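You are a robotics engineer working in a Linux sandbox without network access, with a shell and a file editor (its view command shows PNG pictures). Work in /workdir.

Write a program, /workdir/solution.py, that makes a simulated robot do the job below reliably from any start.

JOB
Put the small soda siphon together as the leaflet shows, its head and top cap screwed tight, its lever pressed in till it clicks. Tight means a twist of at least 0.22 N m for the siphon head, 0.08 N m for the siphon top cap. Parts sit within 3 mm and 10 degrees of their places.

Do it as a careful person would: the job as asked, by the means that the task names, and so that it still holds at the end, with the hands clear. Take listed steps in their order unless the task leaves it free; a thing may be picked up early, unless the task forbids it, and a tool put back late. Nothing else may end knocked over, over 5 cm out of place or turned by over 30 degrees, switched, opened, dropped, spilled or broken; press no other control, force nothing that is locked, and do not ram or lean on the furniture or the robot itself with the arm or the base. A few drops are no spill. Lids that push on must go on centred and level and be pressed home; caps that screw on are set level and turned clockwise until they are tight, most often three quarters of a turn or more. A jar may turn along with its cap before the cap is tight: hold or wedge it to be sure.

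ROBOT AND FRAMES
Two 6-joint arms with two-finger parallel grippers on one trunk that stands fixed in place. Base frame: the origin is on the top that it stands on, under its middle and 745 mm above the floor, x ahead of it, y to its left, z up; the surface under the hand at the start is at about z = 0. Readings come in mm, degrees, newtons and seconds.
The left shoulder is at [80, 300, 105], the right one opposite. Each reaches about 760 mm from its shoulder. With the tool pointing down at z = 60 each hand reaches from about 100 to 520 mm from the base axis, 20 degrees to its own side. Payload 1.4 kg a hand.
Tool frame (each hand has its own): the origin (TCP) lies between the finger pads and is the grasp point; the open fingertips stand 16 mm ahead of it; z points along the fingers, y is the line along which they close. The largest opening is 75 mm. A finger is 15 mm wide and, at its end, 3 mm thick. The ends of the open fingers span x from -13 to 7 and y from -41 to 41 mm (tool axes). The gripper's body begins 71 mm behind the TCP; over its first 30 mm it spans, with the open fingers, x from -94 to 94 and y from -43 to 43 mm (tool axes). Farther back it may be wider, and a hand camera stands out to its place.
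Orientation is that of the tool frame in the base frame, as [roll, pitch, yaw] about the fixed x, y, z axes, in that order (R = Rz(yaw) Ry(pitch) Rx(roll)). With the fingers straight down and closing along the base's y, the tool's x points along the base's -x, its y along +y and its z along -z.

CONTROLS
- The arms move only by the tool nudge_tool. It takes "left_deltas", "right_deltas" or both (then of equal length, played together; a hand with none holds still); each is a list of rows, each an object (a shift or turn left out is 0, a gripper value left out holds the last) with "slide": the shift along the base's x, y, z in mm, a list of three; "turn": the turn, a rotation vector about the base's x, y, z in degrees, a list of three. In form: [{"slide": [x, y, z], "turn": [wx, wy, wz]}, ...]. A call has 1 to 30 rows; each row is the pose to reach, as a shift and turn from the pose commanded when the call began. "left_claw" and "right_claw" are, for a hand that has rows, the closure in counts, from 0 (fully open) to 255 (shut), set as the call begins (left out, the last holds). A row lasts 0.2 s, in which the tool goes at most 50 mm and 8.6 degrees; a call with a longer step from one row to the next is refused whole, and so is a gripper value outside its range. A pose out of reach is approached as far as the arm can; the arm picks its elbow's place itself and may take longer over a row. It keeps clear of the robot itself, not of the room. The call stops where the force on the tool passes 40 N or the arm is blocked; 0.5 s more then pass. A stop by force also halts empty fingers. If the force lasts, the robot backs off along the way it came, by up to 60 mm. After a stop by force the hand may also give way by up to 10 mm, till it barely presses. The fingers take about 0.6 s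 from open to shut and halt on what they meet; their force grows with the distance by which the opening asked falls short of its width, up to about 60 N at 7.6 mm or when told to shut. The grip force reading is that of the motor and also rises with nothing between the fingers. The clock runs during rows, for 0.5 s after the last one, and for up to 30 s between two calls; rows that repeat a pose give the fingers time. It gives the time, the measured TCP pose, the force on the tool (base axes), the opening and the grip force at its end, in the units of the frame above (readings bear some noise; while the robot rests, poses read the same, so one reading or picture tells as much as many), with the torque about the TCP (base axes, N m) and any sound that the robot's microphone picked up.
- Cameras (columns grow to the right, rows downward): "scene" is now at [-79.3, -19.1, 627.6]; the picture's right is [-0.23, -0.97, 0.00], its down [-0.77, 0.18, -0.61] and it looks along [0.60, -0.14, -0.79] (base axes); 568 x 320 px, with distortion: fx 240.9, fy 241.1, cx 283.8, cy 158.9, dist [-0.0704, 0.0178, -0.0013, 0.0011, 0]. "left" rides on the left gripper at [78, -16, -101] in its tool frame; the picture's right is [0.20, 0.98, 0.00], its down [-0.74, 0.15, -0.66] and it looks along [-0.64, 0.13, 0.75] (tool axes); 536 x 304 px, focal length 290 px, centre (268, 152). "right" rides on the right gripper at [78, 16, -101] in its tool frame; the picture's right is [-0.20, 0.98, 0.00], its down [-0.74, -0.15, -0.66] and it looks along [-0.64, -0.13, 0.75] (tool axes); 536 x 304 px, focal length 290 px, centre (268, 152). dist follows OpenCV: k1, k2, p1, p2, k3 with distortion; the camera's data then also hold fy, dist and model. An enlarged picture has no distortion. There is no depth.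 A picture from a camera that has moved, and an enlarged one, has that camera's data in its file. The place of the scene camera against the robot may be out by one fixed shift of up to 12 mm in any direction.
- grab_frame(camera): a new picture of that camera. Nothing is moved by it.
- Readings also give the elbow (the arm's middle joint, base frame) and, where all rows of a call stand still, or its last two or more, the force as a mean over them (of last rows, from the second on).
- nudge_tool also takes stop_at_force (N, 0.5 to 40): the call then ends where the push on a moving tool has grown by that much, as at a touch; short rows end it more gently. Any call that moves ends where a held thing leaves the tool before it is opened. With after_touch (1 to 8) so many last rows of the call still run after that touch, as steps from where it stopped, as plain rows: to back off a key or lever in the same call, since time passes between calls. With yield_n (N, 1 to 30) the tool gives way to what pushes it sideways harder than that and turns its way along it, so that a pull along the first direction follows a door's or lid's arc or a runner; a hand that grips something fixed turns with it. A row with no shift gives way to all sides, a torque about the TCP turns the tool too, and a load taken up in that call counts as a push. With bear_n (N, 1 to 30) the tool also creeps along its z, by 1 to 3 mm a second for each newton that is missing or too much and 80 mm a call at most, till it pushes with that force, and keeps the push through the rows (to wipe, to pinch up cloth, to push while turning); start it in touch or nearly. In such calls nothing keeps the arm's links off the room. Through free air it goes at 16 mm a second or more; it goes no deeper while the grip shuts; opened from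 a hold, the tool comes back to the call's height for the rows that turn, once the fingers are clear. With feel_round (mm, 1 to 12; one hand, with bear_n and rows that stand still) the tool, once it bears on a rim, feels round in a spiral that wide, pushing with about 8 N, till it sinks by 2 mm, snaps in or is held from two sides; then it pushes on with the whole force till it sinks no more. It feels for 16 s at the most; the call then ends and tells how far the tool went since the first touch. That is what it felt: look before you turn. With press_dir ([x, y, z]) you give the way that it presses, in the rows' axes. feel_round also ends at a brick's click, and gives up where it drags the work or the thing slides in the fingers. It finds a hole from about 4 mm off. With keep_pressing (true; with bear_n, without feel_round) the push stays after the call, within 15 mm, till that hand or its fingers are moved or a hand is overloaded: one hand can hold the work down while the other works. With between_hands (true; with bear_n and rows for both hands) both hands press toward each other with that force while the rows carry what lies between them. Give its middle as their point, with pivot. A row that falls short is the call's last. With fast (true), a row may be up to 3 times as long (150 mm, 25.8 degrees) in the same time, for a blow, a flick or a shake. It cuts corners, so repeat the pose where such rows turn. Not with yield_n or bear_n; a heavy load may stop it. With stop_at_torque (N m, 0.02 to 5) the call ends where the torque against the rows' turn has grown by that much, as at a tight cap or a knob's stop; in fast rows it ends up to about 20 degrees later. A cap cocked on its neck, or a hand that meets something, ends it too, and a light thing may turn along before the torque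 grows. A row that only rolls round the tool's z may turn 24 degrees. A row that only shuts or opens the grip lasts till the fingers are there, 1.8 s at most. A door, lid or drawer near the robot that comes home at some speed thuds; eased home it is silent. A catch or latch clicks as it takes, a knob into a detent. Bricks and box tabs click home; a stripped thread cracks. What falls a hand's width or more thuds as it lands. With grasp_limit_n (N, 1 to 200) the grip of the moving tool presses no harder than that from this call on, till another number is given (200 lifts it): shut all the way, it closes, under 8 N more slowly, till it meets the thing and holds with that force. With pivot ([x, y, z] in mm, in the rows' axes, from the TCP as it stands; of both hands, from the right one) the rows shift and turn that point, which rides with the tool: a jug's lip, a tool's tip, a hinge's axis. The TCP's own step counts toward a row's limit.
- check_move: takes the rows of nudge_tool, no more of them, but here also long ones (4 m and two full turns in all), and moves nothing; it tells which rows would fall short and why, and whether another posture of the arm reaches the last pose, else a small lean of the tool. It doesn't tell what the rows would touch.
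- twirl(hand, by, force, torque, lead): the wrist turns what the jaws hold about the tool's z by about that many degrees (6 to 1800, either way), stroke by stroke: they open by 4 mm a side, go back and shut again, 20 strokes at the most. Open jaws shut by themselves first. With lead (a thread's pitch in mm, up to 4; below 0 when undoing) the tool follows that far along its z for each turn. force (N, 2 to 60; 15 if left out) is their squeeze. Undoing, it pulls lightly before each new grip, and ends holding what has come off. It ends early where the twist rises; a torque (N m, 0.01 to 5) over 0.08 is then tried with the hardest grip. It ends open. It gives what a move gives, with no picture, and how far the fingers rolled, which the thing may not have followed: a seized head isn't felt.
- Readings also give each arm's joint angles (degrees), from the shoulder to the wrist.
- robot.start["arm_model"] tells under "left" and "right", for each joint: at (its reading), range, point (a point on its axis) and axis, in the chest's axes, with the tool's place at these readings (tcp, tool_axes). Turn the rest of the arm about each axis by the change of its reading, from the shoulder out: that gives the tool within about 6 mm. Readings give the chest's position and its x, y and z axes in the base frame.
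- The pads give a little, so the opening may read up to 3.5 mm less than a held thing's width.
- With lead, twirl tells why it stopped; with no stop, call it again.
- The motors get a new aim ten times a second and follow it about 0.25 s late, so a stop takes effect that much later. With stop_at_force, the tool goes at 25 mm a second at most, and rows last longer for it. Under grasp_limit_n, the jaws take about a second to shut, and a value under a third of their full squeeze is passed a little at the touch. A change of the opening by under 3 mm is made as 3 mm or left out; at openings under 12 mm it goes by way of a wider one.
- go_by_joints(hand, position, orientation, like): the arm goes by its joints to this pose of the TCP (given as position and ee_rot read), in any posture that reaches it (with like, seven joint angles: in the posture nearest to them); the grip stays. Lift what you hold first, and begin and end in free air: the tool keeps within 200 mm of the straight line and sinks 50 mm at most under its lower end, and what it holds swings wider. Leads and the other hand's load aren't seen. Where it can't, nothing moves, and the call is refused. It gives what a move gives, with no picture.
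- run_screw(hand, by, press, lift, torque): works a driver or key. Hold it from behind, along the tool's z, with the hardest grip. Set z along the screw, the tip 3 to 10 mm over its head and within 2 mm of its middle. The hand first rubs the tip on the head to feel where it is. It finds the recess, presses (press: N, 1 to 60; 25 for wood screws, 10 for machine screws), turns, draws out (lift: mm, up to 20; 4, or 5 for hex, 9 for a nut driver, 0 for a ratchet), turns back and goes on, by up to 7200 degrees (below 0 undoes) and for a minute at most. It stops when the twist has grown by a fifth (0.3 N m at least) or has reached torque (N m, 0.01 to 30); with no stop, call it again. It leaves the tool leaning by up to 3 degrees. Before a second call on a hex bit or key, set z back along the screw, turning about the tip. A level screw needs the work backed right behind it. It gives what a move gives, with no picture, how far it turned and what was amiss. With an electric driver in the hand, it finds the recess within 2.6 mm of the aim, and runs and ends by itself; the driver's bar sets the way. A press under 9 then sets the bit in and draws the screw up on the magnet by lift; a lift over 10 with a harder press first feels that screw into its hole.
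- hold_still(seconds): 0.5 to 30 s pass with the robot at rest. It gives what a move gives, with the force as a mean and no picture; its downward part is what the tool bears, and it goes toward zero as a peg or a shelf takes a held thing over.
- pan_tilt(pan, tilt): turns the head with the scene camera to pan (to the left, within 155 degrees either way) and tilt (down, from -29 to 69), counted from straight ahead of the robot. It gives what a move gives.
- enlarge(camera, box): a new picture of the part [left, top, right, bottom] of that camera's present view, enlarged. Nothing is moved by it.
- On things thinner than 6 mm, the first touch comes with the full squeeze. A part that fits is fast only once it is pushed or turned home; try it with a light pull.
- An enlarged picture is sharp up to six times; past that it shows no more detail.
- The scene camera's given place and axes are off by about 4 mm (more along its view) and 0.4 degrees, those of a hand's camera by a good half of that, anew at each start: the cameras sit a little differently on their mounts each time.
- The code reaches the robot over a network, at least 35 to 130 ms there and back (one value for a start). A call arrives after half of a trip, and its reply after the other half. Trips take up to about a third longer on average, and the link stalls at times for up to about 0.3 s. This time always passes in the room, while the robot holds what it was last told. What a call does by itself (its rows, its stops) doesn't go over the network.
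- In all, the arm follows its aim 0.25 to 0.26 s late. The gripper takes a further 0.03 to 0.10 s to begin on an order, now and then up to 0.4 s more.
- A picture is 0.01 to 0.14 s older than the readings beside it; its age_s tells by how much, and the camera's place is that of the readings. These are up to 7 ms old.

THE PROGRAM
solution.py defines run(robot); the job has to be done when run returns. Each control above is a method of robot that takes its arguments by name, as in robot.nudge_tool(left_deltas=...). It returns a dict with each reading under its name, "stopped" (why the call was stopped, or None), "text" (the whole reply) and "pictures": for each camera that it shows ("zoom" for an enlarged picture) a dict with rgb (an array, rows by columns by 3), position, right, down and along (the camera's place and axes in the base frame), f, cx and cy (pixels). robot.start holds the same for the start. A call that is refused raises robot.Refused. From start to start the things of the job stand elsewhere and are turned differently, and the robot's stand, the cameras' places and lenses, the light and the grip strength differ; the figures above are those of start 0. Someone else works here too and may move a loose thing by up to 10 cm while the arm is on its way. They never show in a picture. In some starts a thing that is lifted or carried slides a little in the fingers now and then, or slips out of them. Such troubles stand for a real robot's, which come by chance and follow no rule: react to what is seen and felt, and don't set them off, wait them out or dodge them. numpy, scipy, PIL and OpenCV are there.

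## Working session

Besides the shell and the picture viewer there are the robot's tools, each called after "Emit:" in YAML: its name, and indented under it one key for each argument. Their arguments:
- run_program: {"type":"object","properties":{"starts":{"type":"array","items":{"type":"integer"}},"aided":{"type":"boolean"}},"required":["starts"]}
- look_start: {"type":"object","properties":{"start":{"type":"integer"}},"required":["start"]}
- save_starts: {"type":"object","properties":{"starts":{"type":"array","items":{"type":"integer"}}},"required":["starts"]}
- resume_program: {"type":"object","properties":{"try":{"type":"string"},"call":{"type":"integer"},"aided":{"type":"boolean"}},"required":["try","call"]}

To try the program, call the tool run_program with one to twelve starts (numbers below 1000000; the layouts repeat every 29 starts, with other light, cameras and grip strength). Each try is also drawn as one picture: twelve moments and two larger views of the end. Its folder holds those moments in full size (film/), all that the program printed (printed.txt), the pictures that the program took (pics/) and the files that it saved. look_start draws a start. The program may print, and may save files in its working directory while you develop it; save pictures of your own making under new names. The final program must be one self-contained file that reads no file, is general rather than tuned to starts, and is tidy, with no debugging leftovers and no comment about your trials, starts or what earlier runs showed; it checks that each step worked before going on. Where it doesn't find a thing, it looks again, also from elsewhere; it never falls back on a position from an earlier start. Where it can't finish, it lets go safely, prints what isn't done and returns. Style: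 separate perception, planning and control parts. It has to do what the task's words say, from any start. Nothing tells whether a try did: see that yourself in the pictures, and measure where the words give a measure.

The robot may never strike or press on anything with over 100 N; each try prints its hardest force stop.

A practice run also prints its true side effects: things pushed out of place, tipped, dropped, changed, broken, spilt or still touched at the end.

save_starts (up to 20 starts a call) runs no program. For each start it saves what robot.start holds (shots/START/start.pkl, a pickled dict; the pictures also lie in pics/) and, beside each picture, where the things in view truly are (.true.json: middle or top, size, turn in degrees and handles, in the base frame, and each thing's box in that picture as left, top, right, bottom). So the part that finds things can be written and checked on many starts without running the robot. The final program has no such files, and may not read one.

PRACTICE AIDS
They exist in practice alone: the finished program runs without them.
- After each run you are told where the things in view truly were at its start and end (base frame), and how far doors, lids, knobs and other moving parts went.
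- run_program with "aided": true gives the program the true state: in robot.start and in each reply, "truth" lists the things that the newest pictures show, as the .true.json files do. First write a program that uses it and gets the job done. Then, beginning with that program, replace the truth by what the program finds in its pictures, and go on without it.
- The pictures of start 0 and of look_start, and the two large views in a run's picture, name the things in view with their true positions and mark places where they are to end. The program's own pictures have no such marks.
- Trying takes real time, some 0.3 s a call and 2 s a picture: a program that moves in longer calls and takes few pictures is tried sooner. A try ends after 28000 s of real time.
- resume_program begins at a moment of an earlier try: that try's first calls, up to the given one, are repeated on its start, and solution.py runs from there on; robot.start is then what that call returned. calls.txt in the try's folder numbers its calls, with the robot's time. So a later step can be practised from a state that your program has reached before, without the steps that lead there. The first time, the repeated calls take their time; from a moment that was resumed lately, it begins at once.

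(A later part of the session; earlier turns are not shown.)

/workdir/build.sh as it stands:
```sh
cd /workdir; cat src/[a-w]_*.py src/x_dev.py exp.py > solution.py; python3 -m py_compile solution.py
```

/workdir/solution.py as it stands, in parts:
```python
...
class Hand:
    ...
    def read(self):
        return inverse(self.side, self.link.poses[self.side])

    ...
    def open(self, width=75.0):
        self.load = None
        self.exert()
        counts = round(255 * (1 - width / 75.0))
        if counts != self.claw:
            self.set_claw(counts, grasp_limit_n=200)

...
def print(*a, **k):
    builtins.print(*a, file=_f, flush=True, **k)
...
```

```bash
cd /workdir && sed -n 1,95p src/a_geom.py; cat src/b_shapes.py src/d_vision.py; sed -n 60,120p src/e_calib.py
```

```text
import collections
import contextlib
import copy
import functools
import itertools
import math

import cv2
import numpy as np
from scipy import ndimage
from scipy.spatial.transform import Rotation

# =====================================================================================
# Geometry: poses are 4 x 4 matrices, lengths are millimetres, angles are degrees
# =====================================================================================

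SIDES = ('left', 'right')
EX, EY, EZ = np.eye(3)


def other(side):
    return 'right' if side == 'left' else 'left'


def unit(v):
    v = np.asarray(v, float)
    return v / max(np.linalg.norm(v), 1e-12)


def norm(v):
    return float(np.linalg.norm(v))


def wrap(angle):
    return (angle + 180.0) % 360.0 - 180.0


def cross(a, b):
    return np.array([a[1] * b[2] - a[2] * b[1], a[2] * b[0] - a[0] * b[2], a[0] * b[1] - a[1] * b[0]])


def rot(vector):
    """The rotation matrix of a rotation vector."""
    return cv2.Rodrigues(np.radians(np.asarray(vector, float)))[0]


def rotvec(matrix):
    return Rotation.from_matrix(matrix[:3, :3]).as_rotvec(degrees=True)


def rot_x(angle):
    c, s = math.cos(math.radians(angle)), math.sin(math.radians(angle))
    return np.array([[1, 0, 0], [0, c, -s], [0, s, c]])


def rot_y(angle):
    c, s = math.cos(math.radians(angle)), math.sin(math.radians(angle))
    return np.array([[c, 0, s], [0, 1, 0], [-s, 0, c]])


def rot_z(angle):
    c, s = math.cos(math.radians(angle)), math.sin(math.radians(angle))
    return np.array([[c, -s, 0], [s, c, 0], [0, 0, 1]])


def pose(position=(0, 0, 0), rotation=None):
    T = np.eye(4)
    T[:3, 3] = position
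    if rotation is not None:
        T[:3, :3] = rotation
    return T


def inv(T):
    return pose(-T[:3, :3].T @ T[:3, 3], T[:3, :3].T)


def apply(T, points):
    return np.asarray(points, float) @ T[:3, :3].T + T[:3, 3]


def shifted(T, by):
    return pose(T[:3, 3] + by, T[:3, :3])


def turned(T, rotation, about):
    """T turned by a rotation matrix about a point."""
    return pose(about + rotation @ (T[:3, 3] - about), rotation @ T[:3, :3])


def angle_between(a, b):
    return math.degrees(math.atan2(norm(cross(a, b)), float(np.dot(a, b))))


def align(a, b):


# =====================================================================================
# Shapes: solids that know their inside and the edges that they show to an eye
# =====================================================================================

def _spaced(length, step):
    n = max(2, int(length / step))
    return (np.arange(n) + 0.5) / n


def _segment(a, b, step, weight=1.0):
    t = _spaced(norm(b - a), step)
    return a + t[:, None] * (b - a), np.tile(unit(b - a), (len(t), 1)), np.full(len(t), weight)


def _ring(r, z, step, weight=1.0):
    a = 2 * np.pi * _spaced(2 * np.pi * r, step)
    c, s = np.cos(a), np.sin(a)
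    return np.c_[r * c, r * s, np.full(len(a), z)], np.c_[-s, c, 0 * a], np.full(len(a), weight)


def _limbs(r0, z0, r1, z1, eye, step, weight=1.0):
    """The two outlines of a cone's piece that stands on the z axis."""
    slope = (r1 - r0) / (z1 - z0)
    cosine = (r0 + slope * (eye[2] - z0)) / max(math.hypot(eye[0], eye[1]), 1e-6)
    if abs(cosine) >= 1:
        return []
    sides = [direction(heading(eye) + sign * math.degrees(math.acos(cosine))) for sign in (-1, 1)]
    return [_segment(r0 * d + z0 * EZ, r1 * d + z1 * EZ, step, weight) for d in sides]


class Lathe:
    """A solid of revolution. Its profile is a list of (radius, height, weight of the ring's edge there)."""

    CELL = 0.1

    def __init__(self, profile, frame=None, outline=1.0):
        self.profile = np.array(profile, float)
        self.frame = np.eye(4) if frame is None else frame
        self.outline = outline
        self.low = self.profile[:, 1].min() - 1
        cells = (self.profile[:, :2] - (0, self.low)) / self.CELL
        self.raster = np.zeros((int(cells[:, 1].max()) + 10, int(cells[:, 0].max()) + 10), np.uint8)
        cv2.fillPoly(self.raster, [np.round(cells * 16).astype(np.int32)], 1, shift=4)
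        self.raster = cv2.erode(self.raster, np.ones((3, 3), np.uint8))

    def inside(self, points):
        p = apply(inv(self.frame), points)
        col = np.minimum((np.hypot(p[..., 0], p[..., 1]) / self.CELL + 0.5).astype(int), self.raster.shape[1] - 1)
        row = np.clip(((p[..., 2] - self.low) / self.CELL + 0.5).astype(int), 0, self.raster.shape[0] - 1)
        return self.raster[row, col] > 0

    def edges(self, eye, step):
        eye = apply(inv(self.frame), eye)
        found = [_ring(r, z, step, w) for r, z, w in self.profile if w > 0]
        for (r0, z0, _), (r1, z1, _) in zip(self.profile[:-1], self.profile[1:]):
            if z1 - z0 > 0.9 and self.outline:
                found += _limbs(r0, z0, r1, z1, eye, step, self.outline)
        return [(apply(self.frame, p), t @ self.frame[:3, :3].T, w) for p, t, w in found]


def rod(a, b, radius, end=0.0):
    a, b = np.array(a, float), np.array(b, float)
    length = norm(b - a)
    return Lathe([(0, 0, 0), (radius, 0, 0), (radius, length, end), (0, length, 0)], pose(a, align(EZ, b - a)))


class Coil:
    """A wire wound about the z axis. Its course is a list of (turns, height)."""

    def __init__(self, radius, wire, course):
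        self.radius, self.wire, self.course = radius, wire, np.array(course, float)

    def _centre(self, turns):
        angle = 2 * np.pi * turns
        return np.stack([self.radius * np.cos(angle), self.radius * np.sin(angle), np.interp(turns, *self.course.T)], -1)

    def inside(self, points):
        turns = (np.arctan2(points[..., 1], points[..., 0]) / (2 * np.pi) % 1)[..., None] + np.arange(math.ceil(self.course[-1, 0]))
        up = np.abs(np.interp(turns, *self.course.T, right=1e3) - points[..., 2:]).min(-1)
        return np.hypot(up, np.hypot(points[..., 0], points[..., 1]) - self.radius) < self.wire - 0.1

    def edges(self, eye, step):
        turns = _spaced(2 * np.pi * self.radius * self.course[-1, 0], step) * self.course[-1, 0]
        centres = self._centre(turns)
        tangents = (self._centre(turns + 1e-4) - centres) / (2e-4 * np.pi * self.radius)
        out = np.cross(tangents, eye - centres)
        out *= self.wire / np.linalg.norm(out, axis=1)[:, None]
        return [(centres + sign * out, tangents, np.ones(len(turns))) for sign in (-1, 1)]


class Block:
    """A convex solid between two end faces with the same number of corners."""

    def __init__(self, first, second, weight=1.0):
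        self.first, self.second, self.weight = np.array(first, float), np.array(second, float), weight
        middle = np.vstack([self.first, self.second]).mean(0)
        n = len(self.first)
        faces = [self.first, self.second]
        faces += [np.array([self.first[i], self.first[(i + 1) % n], self.second[(i + 1) % n], self.second[i]]) for i in range(n)]
        self.planes = []
        for face in faces:
            normal = unit(cross(face[2] - face[0], face[-1] - face[1]))
            normal *= np.sign(normal @ (face.mean(0) - middle))
            self.planes.append(np.append(normal, -normal @ face.mean(0)))
        self.planes = np.array(self.planes)

    def inside(self, points, skin=0.15):
        return (points @ self.planes[:, :3].T + self.planes[:, 3]).max(-1) < -skin

    def edges(self, eye, step):
        if not self.weight:
            return []
        pairs = list(zip(self.first, self.second))
        for face in (self.first, self.second):
            pairs += list(zip(face, np.roll(face, 1, 0)))
        return [_segment(a, b, step, self.weight) for a, b in pairs]


def box(x0, x1, y0, y1, z0, z1, weight=1.0):
    return Block(*[[(x, y0, z0), (x, y1, z0), (x, y1, z1), (x, y0, z1)] for x in (x0, x1)], weight)


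class Shape:
    """Solids joined together, less a cut, with further straight edges."""

    RAY = np.cumsum(np.r_[0.5, 0.3 * 1.055 ** np.arange(56)])

    def __init__(self, solids, middle, cut=None, lines=()):
        self.solids, self.middle, self.cut = solids, np.array(middle, float), cut
        self.lines = np.array(lines, float)

    def inside(self, points):
        hit = np.any([s.inside(points) for s in self.solids], 0)
        return hit & ~self.cut.inside(points, -0.1) if self.cut else hit

    def around(self, middle):
        """The same shape, to be fitted about another point."""
        twin = copy.copy(self)
        twin.middle = np.array(middle, float)
        return twin

    def hides(self, points, eye):
        ray = eye - points
        ray /= np.linalg.norm(ray, axis=1)[:, None]
        return self.inside(points[:, None] + self.RAY[None, :, None] * ray[:, None]).any(1)

    def edges(self, eye, step):
        """Points, tangents and weights of the edges that the eye sees."""
        found = [e for s in self.solids for e in s.edges(eye, step)] + [_segment(a, b, step) for a, b in self.lines]
        points, tangents, weights = (np.concatenate(c) for c in zip(*found))
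        keep = ~self.hides(points, eye)
        if self.cut:
            keep &= ~self.cut.inside(points)
        return points[keep], tangents[keep], weights[keep]


class Group(Shape):
    """Shapes fixed to each other, each with its pose. Those that are mere covers hide edges, but have none."""

    def __init__(self, members, covers, middle):
        self.members, self.covers, self.middle = members, members + covers, np.array(middle, float)

    def inside(self, points):
        return np.any([shape.inside(apply(inv(T), points)) for shape, T in self.covers], 0)

    def edges(self, eye, step):
        found = []
        for shape, T in self.members:
            points, tangents, weights = shape.edges(apply(inv(T), eye), step)
            points, keep = apply(T, points), np.ones(len(points), bool)
            for cover, where in self.covers:
                if cover is not shape and keep.any():
                    keep[keep] = ~cover.hides(apply(inv(where), points[keep]), apply(inv(where), eye))
            found.append((points[keep], tangents[keep] @ T[:3, :3].T, weights[keep]))
        return tuple(np.concatenate(c) for c in zip(*found))


class Squashed(Shape):
    """A soft shape, pressed together along its y to a share of its width."""

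    def __init__(self, shape, share):
        self.shape, self.scale, self.middle = shape, np.array([1, share, 1]), shape.middle

    def inside(self, points):
        return self.shape.inside(points / self.scale)

    def edges(self, eye, step):
        points, tangents, weights = self.shape.edges(eye / self.scale, step)
        return points * self.scale, tangents * self.scale, weights


# =====================================================================================
# Perception: fitting shapes to the edges in pictures
# =====================================================================================

TONES = np.array([[0.3, 0.5, 0.2], [1.1, -1.1, 0.0], [0.65, 0.65, -1.3]], np.float32).T
TINTS = np.array([[1, 0, -1], [-0.5, 1, -0.5]], np.float32).T
CIRCLE = np.array([direction(angle) for angle in range(0, 360, 30)])


class View:
    """A picture with its camera. The camera's frame has x to the right, y down and z along the view."""

    def __init__(self, picture, frame=None):
        self.rgb = np.ascontiguousarray(picture['rgb'])
        self.frame = self.given_frame(picture) if frame is None else frame
        self.f = np.array([picture['f'], picture.get('fy', picture['f'])], float)
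        self.centre = np.array([picture['cx'], picture['cy']], float) - 0.5
        self.dist = np.array(picture['dist'], float) if picture.get('dist') is not None else None
        self.size = np.array(self.rgb.shape[1::-1])
        self.covers = []
        self._tone = {}

    @staticmethod
    def given_frame(picture):
        u, _, vt = np.linalg.svd(np.array([picture['right'], picture['down'], picture['along']], float).T)
        return pose(picture['position'], u @ vt)

    @property
    def eye(self):
        return self.frame[:3, 3]

    def project(self, points):
        p = (np.asarray(points, float) - self.eye) @ self.frame[:3, :3]
        xy = p[..., :2] / np.maximum(p[..., 2:], 1.0)
        if self.dist is not None:
            k1, k2, p1, p2, k3 = self.dist
            x, y = xy[..., 0], xy[..., 1]
            r2 = np.minimum(x * x + y * y, 4.0)
            scale = 1 + r2 * (k1 + r2 * (k2 + r2 * k3))
            xy = np.stack([x * scale + 2 * p1 * x * y + p2 * (r2 + 2 * x * x),
                           y * scale + p1 * (r2 + 2 * y * y) + 2 * p2 * x * y], -1)
        return xy * self.f + self.centre

    def ray(self, pixel):
        xy = (np.asarray(pixel, float) - self.centre) / self.f
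        if self.dist is not None:
            xy = cv2.undistortPoints(xy.reshape(1, 1, 2), np.eye(3), self.dist).ravel()
        return unit(self.frame[:3, :3] @ np.append(xy, 1.0))

    def on_level(self, pixel, height):
        d = self.ray(pixel)
        return self.eye + d * (height - self.eye[2]) / min(d[2], -1e-3)

    def depth(self, point):
        return float((point - self.eye) @ self.frame[:3, 2])

    def scale(self, point):
        """Pixels to the millimetre."""
        return self.f[0] / max(self.depth(point), 20.0)

    def holds(self, pixels, border=3):
        return np.all((pixels >= border) & (pixels <= self.size - 1 - border), -1)

    def smooth(self, blur):
        if blur not in self._tone:
            self._tone[blur] = cv2.GaussianBlur(self.rgb.astype(np.float32), (0, 0), blur) + 25.0
        return self._tone[blur]

    def tone(self, blur):
        """Brightness and two colour differences, all relative, so that the exposure matters little."""
        return np.log(self.smooth(blur)) @ TONES

    def tints(self, blur):
        """How warm and how green each pixel is."""
        return np.log(self.smooth(blur) - 15) @ TINTS

    def sample(self, picture, points):
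        """A picture's values, in this view, at some points."""
        pixels = self.project(points).astype(np.float32)
        values = cv2.remap(picture, pixels if pixels.ndim == 3 else pixels[None], None, cv2.INTER_LINEAR)
        return values if pixels.ndim == 3 else values[0]

    def shadow(self, balls, grow):
        """The pixels that some balls cover, grown by so many millimetres."""
        mask = np.zeros(self.size[::-1], np.uint8)
        for ball in balls:
            if self.depth(ball[:3]) > ball[3] and angle_between(ball[:3] - self.eye, self.frame[:3, 2]) < 62:
                rim = self.project(ball[:3] + (ball[3] + grow) * CIRCLE @ align(EZ, ball[:3] - self.eye).T)
                cv2.fillConvexPoly(mask, np.round(rim).astype(np.int32), 1)
        return mask > 0


class Edges:
    """The edges of a shape that one view should show."""

    def __init__(self, view, shape, T, spacing=5.0, covers=()):
        step = max(spacing / view.scale(apply(T, shape.middle)), 0.25)
        points, tangents, weights = shape.edges(apply(inv(T), view.eye), step)
        world = apply(T, points)
        keep = view.holds(view.project(world)) & ((world - view.eye) @ view.frame[:3, 2] > 5)
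        for cover, where in list(covers) + view.covers:
            back = inv(where)
            if keep.any():
                keep[keep] = ~cover.hides(apply(back, world[keep]), apply(back, view.eye))
        self.view, self.points, self.tangents, self.weights = view, points[keep], tangents[keep], weights[keep]

    def __len__(self):
        return len(self.points)

    def pixels(self, T):
        """Where the edge points lie in the picture, and the normals there."""
        at = self.view.project(apply(T, self.points))
        along = self.view.project(apply(T, self.points + 0.05 * self.tangents)) - at
        along /= np.maximum(np.linalg.norm(along, axis=1)[:, None], 1e-9)
        return at, np.c_[-along[:, 1], along[:, 0]]

    def search(self, T, reach):
        """Along each normal: the offset of the likeliest edge in the picture, and how clear that edge is."""
        at, normals = self.pixels(T)
        steps = np.arange(-math.ceil(reach) - 1.0, math.ceil(reach) + 1.01, 0.5)
        picture = self.view.smooth(0.8 if reach < 5 else 1.2)
        profile = 0
        for slide in (-2.0, 0.0, 2.0):
            grid = (at + slide * np.c_[normals[:, 1], -normals[:, 0]])[:, None] + steps[None, :, None] * normals[:, None]
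            profile = profile + cv2.remap(picture, grid.astype(np.float32), None, cv2.INTER_LINEAR, borderMode=cv2.BORDER_REPLICATE) / 3
        slope = np.linalg.norm(((profile[:, 2:] - profile[:, :-2]) / profile.mean(1, keepdims=True)) @ TONES, axis=2)
        peak = (slope[:, 1:-1] >= slope[:, :-2]) & (slope[:, 1:-1] > slope[:, 2:])
        clear = slope[:, 1:-1] ** 2 / (slope[:, 1:-1] ** 2 + 0.035 ** 2)
        best = np.argmax(peak * np.sqrt(slope[:, 1:-1]) * clear * np.exp(-(steps[2:-2] / reach) ** 2), 1)
        i = np.arange(len(at))
        a, b, c = slope[i, best], slope[i, best + 1], slope[i, best + 2]
        offset = steps[2:-2][best] + 0.25 * np.clip((a - c) / np.minimum(a - 2 * b + c, -1e-9), -1, 1)
        return at + offset[:, None] * normals, normals, clear[i, best] * peak[i, best]


class Fit:
    """A fitted pose, with the share of its edges that were found and its covariance (shift, turn)."""

    def __init__(self, T, score=0.0, count=0, covariance=None):
        self.T, self.score, self.count = T, score, count
        self.covariance = np.eye(6) * 1e4 if covariance is None else covariance

    @property
    def position(self):
        return self.T[:3, 3]

    @property
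    def axis(self):
        return self.T[:3, 2]


def stiffness(shift=10.0, lean=5.0, spin=10.0, axis=EZ, rise=None):
    """The weight of a guess at a pose, from its spread across and along an axis."""
    along = np.outer(axis, axis)
    across = np.eye(3) - along
    K = np.zeros((6, 6))
    K[:3, :3] = across / shift ** 2 + along / (shift if rise is None else rise) ** 2
    K[3:, 3:] = across / lean ** 2 + along / spin ** 2
    return K


def refine(views, shape, start, guess=None, K=None, reaches=(8, 5, 3, 2, 1.5), covers=()):
    """Move a shape till its edges lie on those of the pictures. The guess, with its weight K, steadies it."""
    T = start.copy()
    guess = start if guess is None else guess
    K = stiffness() if K is None else K
    H = K
    for reach in reaches:
        edges = [e for e in (Edges(v, shape, T, covers=covers) for v in views) if len(e) > 3]
        if not edges:
            return Fit(T)
        for _ in range(2):
            marks = [e.search(T, reach) for e in edges]
            for _ in range(3):
                middle = apply(T, shape.middle)
                H = K.copy()
                g = K @ np.r_[apply(guess, shape.middle) - middle, rotvec(guess[:3, :3] @ T[:3, :3].T)]
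                for e, (target, normals, clear) in zip(edges, marks):
                    world = apply(T, e.points)
                    at = e.view.project(world)
                    miss = ((target - at) * normals).sum(1)
                    push = np.stack([((e.view.project(world + 0.01 * d) - at) * normals).sum(1) * 100 for d in np.eye(3)], 1)
                    J = np.c_[push, np.radians(np.cross(world - middle, push))]
                    spread = 0.3 * reach
                    w = e.weights * clear / (1 + (miss / spread) ** 2) ** 2 / (spread + 0.5) ** 2
                    H += (J.T * w) @ J
                    g += J.T @ (w * miss)
                step = np.linalg.solve(H, g)
                T = shifted(turned(T, rot(step[3:]), middle), step[:3])
    score, count = judge(views, shape, T, covers)
    return Fit(T, score, count, np.linalg.inv(H))


def judge(views, shape, T, covers=()):
    """The share of a shape's edges that the pictures show in their places, and the number looked for."""
    found = total = 0.0
    for e in (Edges(v, shape, T, covers=covers) for v in views):
        if len(e):
            target, normals, clear = e.search(T, 3.0)
            miss = ((target - e.pixels(T)[0]) * normals).sum(1)
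            found += float((e.weights * clear * np.exp(-(miss / 1.3) ** 2)).sum())
            total += float(e.weights.sum())
    return found / max(total, 8.0), total


def direction_maps(view, shrink):
    """For eight directions: how much like an edge across that direction each pixel of the shrunk picture is."""
    key = ('directions', shrink)
    if key not in view._tone:
        tone = cv2.resize(view.tone(0.8 if shrink < 2 else 1.2), None, fx=1 / shrink, fy=1 / shrink, interpolation=cv2.INTER_AREA)
        gx, gy = (cv2.Sobel(tone, cv2.CV_32F, *d, scale=1 / 8) for d in ((1, 0), (0, 1)))
        xx, yy, xy = (gx * gx).sum(2), (gy * gy).sum(2), (gx * gy).sum(2)
        maps = []
        for a in np.arange(8) * np.pi / 8:
            across = (xx - yy) * math.cos(2 * a) + 2 * xy * math.sin(2 * a)
            likeness = np.maximum(across / (xx + yy + 0.035 ** 2), 0) ** 1.5
            maps.append(cv2.GaussianBlur(cv2.dilate(likeness.astype(np.float32), np.ones((2, 2), np.uint8)), (0, 0), 0.8))
        view._tone[key] = maps
    return view._tone[key]


def slide_search(view, shape, T, reach, shrink=2, covers=(), keep=2):
    """Slide a shape's edges over the picture by up to reach millimetres; gives the best (score, pose) pairs."""
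    edges = Edges(view, shape, T, spacing=3.0 * shrink, covers=covers)
    if len(edges) < 8:
        return []
    middle = apply(T, shape.middle)
    n = min(int(reach * view.scale(middle) / shrink) + 1, 150)
    maps = [cv2.copyMakeBorder(m, n + 1, n + 1, n + 1, n + 1, cv2.BORDER_CONSTANT, value=0.15) for m in direction_maps(view, shrink)]
    at, normals = edges.pixels(T)
    bins = np.round(np.arctan2(normals[:, 1], normals[:, 0]) * 8 / np.pi).astype(int) % 8
    total = np.zeros((2 * n + 1, 2 * n + 1), np.float32)
    for (x, y), b, w in zip(np.round((at + 0.5) / shrink).astype(int), bins, edges.weights):
        total += np.float32(w) * maps[b][y + 1:y + 2 * n + 2, x + 1:x + 2 * n + 2]
    total /= edges.weights.sum()
    found = []
    for _ in range(keep):
        y, x = np.unravel_index(np.argmax(total), total.shape)
        ray = view.ray(view.project(middle) + shrink * np.array([x - n, y - n]))
        found.append((float(total[y, x]), shifted(T, view.eye + ray * norm(middle - view.eye) - middle)))
        total[max(y - 3, 0):y + 4, max(x - 3, 0):x + 4] = 0
    return found


def locate(views, shape, guesses, reach, K, covers=(), tries=4, shrink=2):
    """Find a shape near any of the guessed poses. The first view is searched, and all of them fit it."""
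    starts = [(score, T, guess) for guess in guesses for score, T in slide_search(views[0], shape, guess, reach, shrink, covers)]
    starts.sort(key=lambda s: -s[0])
    fits = [refine(views, shape, T, guess, K, covers=covers) for _, T, guess in starts[:tries]]
    return max(fits, key=lambda f: f.score, default=Fit(guesses[0]))


def spin_search(views, shape, T):
    """Turn a shape about its z. Gives the best fit if no other turn comes near it, or else None."""
    def glimpse(view, T):
        shrink = int(np.clip(round(0.8 * view.scale(apply(T, shape.middle))), 2, 5))
        edges = Edges(view, shape, T, spacing=2.0 * shrink)
        if not len(edges):
            return 0.0
        at, normals = edges.pixels(T)
        x, y = (at / shrink).astype(int).T
        bins = np.round(np.arctan2(normals[:, 1], normals[:, 0]) * 8 / np.pi).astype(int) % 8
        return float(edges.weights @ (np.array(direction_maps(view, shrink))[bins, y, x] - 0.25))

    def evidence(fit):
        return fit.count * (fit.score - 0.3)

    poses = [T @ pose(rotation=rot_z(turn)) for turn in range(0, 360, 2)]
    glimpses = np.array([sum(glimpse(view, T) for view in views) for T in poses])
    peaks = np.flatnonzero(glimpses == ndimage.maximum_filter1d(glimpses, 15, mode='wrap'))
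    fits = [refine(views, shape, poses[k], K=stiffness(0.15, 0.3, 4)) for k in peaks[np.argsort(-glimpses[peaks])[:4]]]
    best, second = sorted(fits + [Fit(T)], key=evidence, reverse=True)[:2]
    print('   spin', [(round(heading(f.T[:3, 0]), 1), round(evidence(f)), round(f.score, 2), round(float(f.covariance[5, 5]) ** 0.5, 2)) for f in fits])
    return best if evidence(best) > 5 + 1.5 * max(evidence(second), 0) else None
        self.solve(3)

    def new_landmark(self, place, spread=25.0):
        self.landmarks.append({'place': np.array(place[:2], float), 'first': np.array(place[:2], float), 'spread': spread})
        return len(self.landmarks) - 1

    def _linearise(self, side, joints, point, axis, height, mark):
        seen, slopes = self.models[side].predict(joints, point, axis)
        J = np.zeros((5, 36 + 2 * len(self.landmarks)))
        J[:, self.COLUMNS[side]] = slopes
        J[:2, 36 + 2 * mark:38 + 2 * mark] = -np.eye(2)
        return seen - np.r_[self.landmarks[mark]['place'], height, 0, 0], J

    def solve(self, rounds=2):
        spread = np.r_[ArmModel.SPREAD, ArmModel.SPREAD, np.repeat([m['spread'] for m in self.landmarks], 2)]
        for _ in range(rounds):
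            away = [self.models[side].values - ArmModel.MEAN for side in SIDES] + [m['place'] - m['first'] for m in self.landmarks]
            H, g = np.diag(spread ** -2), -np.concatenate(away) / spread ** 2
            for n, (*sighting, weight) in enumerate(self.sightings):
                miss, J = self._linearise(*sighting)
                if n < len(self.sightings) - 1 or _ > 0:
                    weight = weight / (1 + miss @ weight @ miss / 16)
                H += J.T @ weight @ J
                g -= J.T @ weight @ miss
            self.covariance = np.linalg.inv(H)
            step = self.covariance @ g
            for side in SIDES:
                self.models[side].set(self.models[side].values + step[self.COLUMNS[side]])
            for mark, move in zip(self.landmarks, step[36:].reshape(-1, 2)):
                mark['place'] += move

    def add(self, side, joints, fit, middle, mark):
        """Learn from a fit of a standing thing. Gives its landmark: the old one, a new one if it moved, None if it is not standing."""
        back = inv(self.models[side].true_pose(joints))
        place = apply(fit.T, middle)
        sighting = side, joints, apply(back, place), back[:3, :3] @ fit.axis, middle[2]
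        noise = self.TILT @ fit.covariance @ self.TILT.T * 4 + self.FLOOR
        for fresh in ([] if mark is None else [False]) + [True]:
            if fresh:
                mark = self.new_landmark(place)
                self.solve(1)
            miss, J = self._linearise(*sighting, mark)
            if miss @ np.linalg.solve(J @ self.covariance @ J.T + noise, miss) < 45:
                self.sightings.append((*sighting, mark, np.linalg.inv(noise)))
                self.solve()
                return mark
        return None

    def doubt(self, side, joints):
        """The standard errors of the TCP's place (mm) and of its lean (degrees)."""
        slopes = self.models[side].predict(joints, np.zeros(3), self.models[side].true_pose(joints)[2, :3])[1]
        columns = self.COLUMNS[side]
        variance = np.diag(slopes @ self.covariance[columns, columns] @ slopes.T)
        return math.sqrt(variance[:3].sum()), math.sqrt(variance[3:].sum())
```

```bash
cd /workdir && python3 - <<'EOF'
import glob, re
for f in glob.glob('src/[a-w]_*.py'):
    out=[]
    for l in open(f).read().split('\n'):
        s=l.strip()
        dev = re.match(r'(trace|state|checkpoint)\(', s) or s.startswith(('twists =','if self.holder: twists')) or (s.startswith('print(') and not re.match(r"print\(f?'(Not done|The siphon|Trouble)", s))
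        out.append(l+'  # dev' if dev and not l.endswith('# dev') else l)
    open(f,'w').write('\n'.join(out))
EOF
cat > final.sh <<'EOF'
cd /workdir && cat src/[a-w]_*.py | grep -v '  # dev$' > solution.py && python3 -c "import ast;ast.parse(open('solution.py').read())"
EOF
sh final.sh; wc solution.py; grep -c "# dev" solution.py; python3 -m pyflakes solution.py 2>&1 | head; awk '{ if (length($0)>140) n++ } END {print n " long lines"}' solution.py; awk '{ if (length($0)>120) n++ } END {print n " >120"}' solution.py; sh build.sh
```

```text
  3133  19104 161187 solution.py
0
python3.13: No module named pyflakes
16 long lines
146 >120
```

Emit:
run_program:
  starts: [29,31,32,33,38,39,40,42,43,44,45,46]

```text
start 29: the program ran to its end; ended at 1030 s after 737 calls; force stops 0; side effects: none; picture: runs/071_start29/film.png
truly, at the start (base frame, mm): small siphon bottle middle [331.0, 57.0, 93.0], turned 171.0 degrees; neck seal middle [259.0, 216.0, 6.0], turned -167.0 degrees; dip tube middle [496.0, -14.0, 100.0], turned -170.0 degrees; valve plunger middle [358.0, -58.0, 19.0], turned -108.0 degrees; valve spring middle [438.0, -229.0, 8.0], turned 137.0 degrees; siphon head middle [396.0, -142.0, 13.0], turned -134.0 degrees; siphon lever middle [205.0, -148.0, 7.0], turned -41.0 degrees; siphon top cap middle [224.0, -15.0, 14.0], turned 165.0 degrees; tube stand middle [496.0, -14.0, 25.0], turned -170.0 degrees; siphon leaflet middle [755.0, -280.0, 133.0], turned -178.0 degrees
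truly, at the end (base frame, mm): small siphon bottle middle [330.0, 50.0, 93.0], turned -18.0 degrees; valve plunger middle [331.0, 50.0, 224.0], turned 79.0 degrees; valve spring middle [329.0, 50.0, 231.0], turned 175.0 degrees; siphon head middle [314.0, 62.0, 202.0], turned -37.0 degrees; siphon lever middle [351.0, 34.0, 225.0], turned -36.0 degrees; siphon top cap middle [330.0, 50.0, 238.0], turned 170.0 degrees
The siphon is put together.

start 31: the program ran to its end; ended at 997 s after 672 calls; force stops 0; side effects: none; picture: runs/071_start31/film.png
truly, at the start (base frame, mm): small siphon bottle middle [200.0, 26.0, 93.0], turned -77.0 degrees; neck seal middle [355.0, 370.0, 6.0], turned 173.0 degrees; dip tube middle [390.0, 261.0, 100.0], turned -54.0 degrees; valve plunger middle [315.0, -205.0, 19.0], turned 25.0 degrees; siphon head middle [233.0, 130.0, 13.0], turned 17.0 degrees; siphon lever middle [455.0, -92.0, 7.0], turned 84.0 degrees; siphon top cap middle [484.0, -216.0, 14.0], turned 53.0 degrees; tube stand middle [390.0, 261.0, 25.0], turned -54.0 degrees; bicarbonate box middle [655.0, -470.0, 85.0], turned -100.0 degrees; siphon leaflet middle [595.0, 448.0, 133.0], turned -93.0 degrees
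truly, at the end (base frame, mm): small siphon bottle middle [202.0, 25.0, 93.0], turned -77.0 degrees; dip tube middle [202.0, 25.0, 113.0], turned -109.0 degrees; siphon head middle [197.0, 7.0, 202.0], turned 75.0 degrees; siphon lever middle [209.0, 51.0, 225.0], turned 75.0 degrees; siphon top cap middle [202.0, 25.0, 238.0], turned 116.0 degrees
The siphon is put together.

start 32: the program ran to its end; ended at 1223 s after 847 calls; force stops 0; side effects: none; picture: runs/071_start32/film.png
truly, at the start (base frame, mm): small siphon bottle middle [108.0, -132.0, 93.0], turned 127.0 degrees; neck seal middle [374.0, 27.0, 6.0], turned 121.0 degrees; dip tube middle [330.0, 127.0, 100.0], turned -85.0 degrees; valve plunger middle [141.0, -236.0, 19.0], turned -140.0 degrees; siphon head middle [199.0, 248.0, 13.0], turned -7.0 degrees; siphon lever middle [487.0, -218.0, 7.0], turned 26.0 degrees; siphon top cap middle [252.0, -361.0, 14.0], turned -132.0 degrees; siphon leaflet middle [557.0, 363.0, 133.0], turned -95.0 degrees; tube stand middle [330.0, 127.0, 25.0], turned -85.0 degrees; bicarbonate box middle [605.0, -520.0, 85.0], turned -100.0 degrees
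truly, at the end (base frame, mm): small siphon bottle middle [243.0, -19.0, 93.0], turned 141.0 degrees; siphon head middle [225.0, -28.0, 202.0], turned 27.0 degrees; siphon lever middle [266.0, -7.0, 225.0], turned 27.0 degrees; siphon top cap middle [243.0, -19.0, 238.0], turned -27.0 degrees
Trouble: the lever does not go in
The siphon is put together.

start 33: the program ran to its end; ended at 1095 s after 815 calls; force stops 0; side effects: none; picture: runs/071_start33/film.png
truly, at the start (base frame, mm): small siphon bottle middle [398.0, 102.0, 93.0], turned -142.0 degrees; neck seal middle [269.0, 227.0, 6.0], turned 7.0 degrees; dip tube middle [354.0, 214.0, 100.0], turned -89.0 degrees; valve plunger middle [239.0, -321.0, 19.0], turned 56.0 degrees; valve spring middle [490.0, -188.0, 8.0], turned 49.0 degrees; siphon head middle [170.0, 158.0, 13.0], turned 104.0 degrees; siphon lever middle [279.0, -166.0, 7.0], turned 132.0 degrees; siphon top cap middle [347.0, -316.0, 14.0], turned -4.0 degrees; tube stand middle [354.0, 214.0, 25.0], turned -89.0 degrees; siphon leaflet middle [568.0, 384.0, 133.0], turned -95.0 degrees; bicarbonate box middle [605.0, -520.0, 85.0], turned -100.0 degrees
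truly, at the end (base frame, mm): small siphon bottle middle [324.0, -3.0, 93.0], turned -54.0 degrees; siphon head middle [338.0, -17.0, 202.0], turned 136.0 degrees; siphon lever middle [305.0, 15.0, 225.0], turned 137.0 degrees; siphon top cap middle [324.0, -3.0, 238.0], turned 53.0 degrees
The siphon is put together.

start 38: the program ran to its end; ended at 692 s after 559 calls; force stops 0; side effects: none; picture: runs/071_start38/film.png
truly, at the start (base frame, mm): small siphon bottle middle [394.0, -171.0, 93.0], turned 25.0 degrees; neck seal middle [308.0, 256.0, 6.0], turned -13.0 degrees; dip tube middle [400.0, 276.0, 100.0], turned -121.0 degrees; valve plunger middle [209.0, 181.0, 19.0], turned 4.0 degrees; siphon head middle [357.0, 441.0, 13.0], turned -47.0 degrees; siphon lever middle [299.0, -68.0, 7.0], turned 11.0 degrees; siphon top cap middle [402.0, 71.0, 14.0], turned 75.0 degrees; tube stand middle [400.0, 276.0, 25.0], turned -121.0 degrees; siphon leaflet middle [611.0, 387.0, 133.0], turned -85.0 degrees; bicarbonate box middle [655.0, -470.0, 85.0], turned -100.0 degrees
truly, at the end (base frame, mm): small siphon bottle middle [283.0, 40.0, 93.0], turned 61.0 degrees; neck seal middle [167.0, 215.0, 6.0], turned -104.0 degrees; dip tube middle [282.0, 41.0, 108.0], turned 170.0 degrees; valve plunger middle [209.0, 209.0, 7.0], turned 1.0 degrees; siphon head middle [406.0, -155.0, 13.0], turned -15.0 degrees; siphon lever middle [299.0, -68.0, 7.0], turned 11.0 degrees; siphon top cap middle [402.0, 71.0, 14.0], turned 75.0 degrees
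  STOPPED 211 stopped in row 17 (left hand): the arm was blocked; the commanded pose is now the measured one
Trouble: the left hand was stopped: stopped in row 17 (left hand): the arm was blocked; the commanded pose is 
Trouble: the left hand fell short of its goal
Trouble: the tube cannot be seen over the siphon
Trouble: the tube cannot be seen over the siphon
Trouble: the tube cannot be seen over the siphon
Trouble: the tube cannot be seen over the siphon
Trouble: the tube cannot be seen over the siphon
  STOPPED 380 stopped in row 5 (left hand): the held thing left the tool; the commanded pose is now the measur
Trouble: the left hand was stopped: stopped in row 5 (left hand): the held thing left the tool; the commanded 
Trouble: the head cannot be seen over the siphon
Trouble: the bottle is not where it was
Trouble: the bottle is not where it was
Trouble: the bottle is not where it was
Trouble: the head cannot be seen over the siphon
Trouble: the head cannot be seen over the siphon
Trouble: the bottle is not where it was
Not done: put the head in place; screw the head tight; put the plunger in place; put the lever in place; put t

start 39: the program ran to its end; ended at 1124 s after 782 calls; force stops 0; side effects: none; picture: runs/071_start39/film.png
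truly, at the start (base frame, mm): small siphon bottle middle [130.0, -74.0, 93.0], turned -75.0 degrees; neck seal middle [157.0, 166.0, 6.0], turned 84.0 degrees; dip tube middle [335.0, 155.0, 100.0], turned -76.0 degrees; valve plunger middle [185.0, -246.0, 19.0], turned 142.0 degrees; valve spring middle [385.0, -234.0, 8.0], turned 156.0 degrees; siphon head middle [241.0, 282.0, 13.0], turned 96.0 degrees; siphon lever middle [252.0, -229.0, 7.0], turned 139.0 degrees; siphon top cap middle [432.0, 24.0, 14.0], turned -142.0 degrees; tube stand middle [335.0, 154.0, 25.0], turned -76.0 degrees; siphon leaflet middle [521.0, 444.0, 133.0], turned -86.0 degrees; bicarbonate box middle [555.0, -470.0, 85.0], turned -100.0 degrees
truly, at the end (base frame, mm): small siphon bottle middle [299.0, 1.0, 93.0], turned 125.0 degrees; neck seal middle [300.0, 2.0, 184.0], turned -137.0 degrees; dip tube middle [300.0, 2.0, 113.0], turned 74.0 degrees; siphon head middle [310.0, 18.0, 202.0], turned -123.0 degrees; siphon lever middle [285.0, -21.0, 225.0], turned -122.0 degrees; siphon top cap middle [299.0, 1.0, 238.0], turned -180.0 degrees
  STOPPED 710 stopped in row 5 (left hand): the held thing left the tool; the commanded pose is now the measur
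Trouble: the left hand was stopped: stopped in row 5 (left hand): the held thing left the tool; the commanded 
The siphon is put together.

start 40: the program ran to its end; ended at 1144 s after 806 calls; force stops 0; side effects: none; picture: runs/071_start40/film.png
truly, at the start (base frame, mm): small siphon bottle middle [452.0, 345.0, 93.0], turned -132.0 degrees; neck seal middle [284.0, 91.0, 6.0], turned -60.0 degrees; dip tube middle [419.0, 220.0, 100.0], turned -134.0 degrees; valve plunger middle [172.0, -33.0, 19.0], turned -84.0 degrees; siphon head middle [339.0, -9.0, 13.0], turned -18.0 degrees; siphon lever middle [177.0, 72.0, 7.0], turned 139.0 degrees; siphon top cap middle [46.0, 150.0, 14.0], turned 135.0 degrees; tube stand middle [419.0, 220.0, 25.0], turned -134.0 degrees; bicarbonate box middle [95.0, -477.0, 85.0], turned -145.0 degrees; siphon leaflet middle [684.0, 248.0, 133.0], turned -135.0 degrees
truly, at the end (base frame, mm): small siphon bottle middle [239.0, 14.0, 93.0], turned -75.0 degrees; siphon head middle [249.0, -2.0, 202.0], turned 122.0 degrees; siphon lever middle [225.0, 37.0, 225.0], turned 122.0 degrees; siphon top cap middle [239.0, 14.0, 238.0], turned 41.0 degrees
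The siphon is put together.

start 42: the program ran to its end; ended at 1151 s after 789 calls; force stops 0; side effects: none; picture: runs/071_start42/film.png
truly, at the start (base frame, mm): small siphon bottle middle [365.0, -246.0, 93.0], turned -51.0 degrees; neck seal middle [491.0, 67.0, 6.0], turned 74.0 degrees; dip tube middle [364.0, 227.0, 100.0], turned -57.0 degrees; valve plunger middle [404.0, 90.0, 19.0], turned -30.0 degrees; valve spring middle [226.0, 236.0, 8.0], turned -55.0 degrees; siphon head middle [275.0, 354.0, 13.0], turned 107.0 degrees; siphon lever middle [501.0, -61.0, 7.0], turned 110.0 degrees; siphon top cap middle [238.0, 44.0, 14.0], turned 61.0 degrees; tube stand middle [364.0, 227.0, 25.0], turned -57.0 degrees; siphon leaflet middle [576.0, 434.0, 133.0], turned -95.0 degrees; bicarbonate box middle [655.0, -470.0, 85.0], turned -100.0 degrees
truly, at the end (base frame, mm): small siphon bottle middle [364.0, -44.0, 93.0], turned 74.0 degrees; valve spring middle [363.0, -45.0, 231.0], turned 67.0 degrees; siphon head middle [379.0, -57.0, 202.0], turned 138.0 degrees; siphon lever middle [345.0, -27.0, 225.0], turned 138.0 degrees; siphon top cap middle [364.0, -44.0, 238.0], turned 35.0 degrees
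Trouble: the spring is not where it was
The siphon is put together.

start 43: the program ran to its end; ended at 907 s after 630 calls; force stops 0; side effects: none; picture: runs/071_start43/film.png
truly, at the start (base frame, mm): small siphon bottle middle [417.0, 292.0, 93.0], turned -160.0 degrees; neck seal middle [333.0, 125.0, 6.0], turned -100.0 degrees; dip tube middle [493.0, 188.0, 100.0], turned -133.0 degrees; valve plunger middle [181.0, 175.0, 19.0], turned 179.0 degrees; siphon head middle [214.0, 116.0, 13.0], turned -120.0 degrees; siphon lever middle [238.0, -293.0, 7.0], turned -36.0 degrees; siphon top cap middle [267.0, 14.0, 14.0], turned 83.0 degrees; tube stand middle [492.0, 188.0, 25.0], turned -133.0 degrees; bicarbonate box middle [131.0, -513.0, 85.0], turned -145.0 degrees; siphon leaflet middle [717.0, 110.0, 133.0], turned -134.0 degrees
truly, at the end (base frame, mm): small siphon bottle middle [371.0, -44.0, 93.0], turned 73.0 degrees; valve spring middle [50.0, 41.0, 8.0], turned 68.0 degrees; siphon head middle [356.0, -57.0, 202.0], turned 44.0 degrees; siphon lever middle [389.0, -25.0, 225.0], turned 44.0 degrees; siphon top cap middle [267.0, 14.0, 14.0], turned 83.0 degrees
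Trouble: the spring is not where it was
  STOPPED 526 right hand out of reach, approached as far as the arm can: row 14 (row 14: the arm would meet th
Trouble: the right hand was stopped: right hand out of reach, approached as far as the arm can: row 14 (row 14
Trouble: the spring is not where it was
Trouble: the right hand fell short of its goal
  STOPPED 582 left hand out of reach, approached as far as the arm can: row 3 (row 3: the arm would meet the r
Trouble: the left hand was stopped: left hand out of reach, approached as far as the arm can: row 3 (row 3: th
Trouble: there is no way to grip the spring
Trouble: there is no way to grip the spring
Trouble: there is no way to grip the spring
Not done: put the spring in place; put the cap in place; screw the cap tight; take the hands clear

start 44: the program ran to its end; ended at 1078 s after 718 calls; force stops 0; side effects: none; picture: runs/071_start44/film.png
truly, at the start (base frame, mm): small siphon bottle middle [478.0, -17.0, 93.0], turned -20.0 degrees; neck seal middle [219.0, 100.0, 6.0], turned -179.0 degrees; dip tube middle [407.0, 160.0, 100.0], turned -113.0 degrees; valve plunger middle [174.0, -135.0, 19.0], turned 61.0 degrees; siphon head middle [132.0, 83.0, 15.0], turned 166.0 degrees; siphon lever middle [349.0, -91.0, 7.0], turned 28.0 degrees; siphon top cap middle [517.0, -291.0, 14.0], turned -64.0 degrees; tube stand middle [407.0, 160.0, 25.0], turned -113.0 degrees; siphon leaflet middle [599.0, 345.0, 133.0], turned -90.0 degrees; bicarbonate box middle [655.0, -570.0, 85.0], turned -100.0 degrees
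truly, at the end (base frame, mm): small siphon bottle middle [320.0, 22.0, 93.0], turned -94.0 degrees; siphon head middle [312.0, 4.0, 202.0], turned 66.0 degrees; siphon lever middle [331.0, 46.0, 225.0], turned 65.0 degrees; siphon top cap middle [320.0, 22.0, 238.0], turned 0.0 degrees
The siphon is put together.

start 45: the program ran to its end; ended at 1032 s after 728 calls; force stops 0; side effects: none; picture: runs/071_start45/film.png
truly, at the start (base frame, mm): small siphon bottle middle [323.0, 197.0, 93.0], turned -128.0 degrees; neck seal middle [272.0, 43.0, 6.0], turned 24.0 degrees; dip tube middle [498.0, 232.0, 100.0], turned -124.0 degrees; valve plunger middle [134.0, -66.0, 19.0], turned -100.0 degrees; valve spring middle [205.0, -34.0, 8.0], turned -68.0 degrees; siphon head middle [387.0, 112.0, 13.0], turned -23.0 degrees; siphon lever middle [330.0, -3.0, 7.0], turned -93.0 degrees; siphon top cap middle [175.0, 212.0, 14.0], turned -61.0 degrees; tube stand middle [498.0, 231.0, 25.0], turned -124.0 degrees; bicarbonate box middle [202.0, -442.0, 85.0], turned -145.0 degrees; siphon leaflet middle [757.0, 158.0, 133.0], turned -138.0 degrees
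truly, at the end (base frame, mm): small siphon bottle middle [274.0, -96.0, 93.0], turned 175.0 degrees; valve plunger middle [274.0, -96.0, 224.0], turned -135.0 degrees; valve spring middle [274.0, -96.0, 231.0], turned -78.0 degrees; siphon head middle [259.0, -83.0, 202.0], turned -40.0 degrees; siphon lever middle [294.0, -113.0, 225.0], turned -40.0 degrees; siphon top cap middle [274.0, -96.0, 238.0], turned -162.0 degrees; bicarbonate box middle [202.0, -442.0, 85.0], turned -145.0 degrees
Trouble: the lever is not where it was
The siphon is put together.

start 46: the program ran to its end; ended at 1160 s after 796 calls; force stops 0; side effects: none; picture: runs/071_start46/film.png
truly, at the start (base frame, mm): small siphon bottle middle [227.0, -68.0, 93.0], turned 108.0 degrees; neck seal middle [145.0, 149.0, 6.0], turned 93.0 degrees; dip tube middle [511.0, 277.0, 100.0], turned -117.0 degrees; valve plunger middle [442.0, 171.0, 19.0], turned -73.0 degrees; valve spring middle [417.0, 216.0, 8.0], turned -77.0 degrees; siphon head middle [427.0, 51.0, 13.0], turned -64.0 degrees; siphon lever middle [304.0, -175.0, 7.0], turned 153.0 degrees; siphon top cap middle [69.0, -141.0, 14.0], turned -30.0 degrees; tube stand middle [509.0, 277.0, 25.0], turned -117.0 degrees; bicarbonate box middle [202.0, -442.0, 85.0], turned -145.0 degrees; siphon leaflet middle [772.0, 198.0, 133.0], turned -142.0 degrees
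truly, at the end (base frame, mm): small siphon bottle middle [220.0, -66.0, 93.0], turned 53.0 degrees; valve plunger middle [220.0, -66.0, 224.0], turned -176.0 degrees; valve spring middle [220.0, -65.0, 231.0], turned -133.0 degrees; siphon head middle [210.0, -49.0, 202.0], turned -60.0 degrees; siphon lever middle [233.0, -89.0, 225.0], turned -60.0 degrees; siphon top cap middle [220.0, -66.0, 238.0], turned 10.0 degrees; bicarbonate box middle [202.0, -442.0, 85.0], turned -145.0 degrees
Trouble: the lever is not where it was
The siphon is put together.
```

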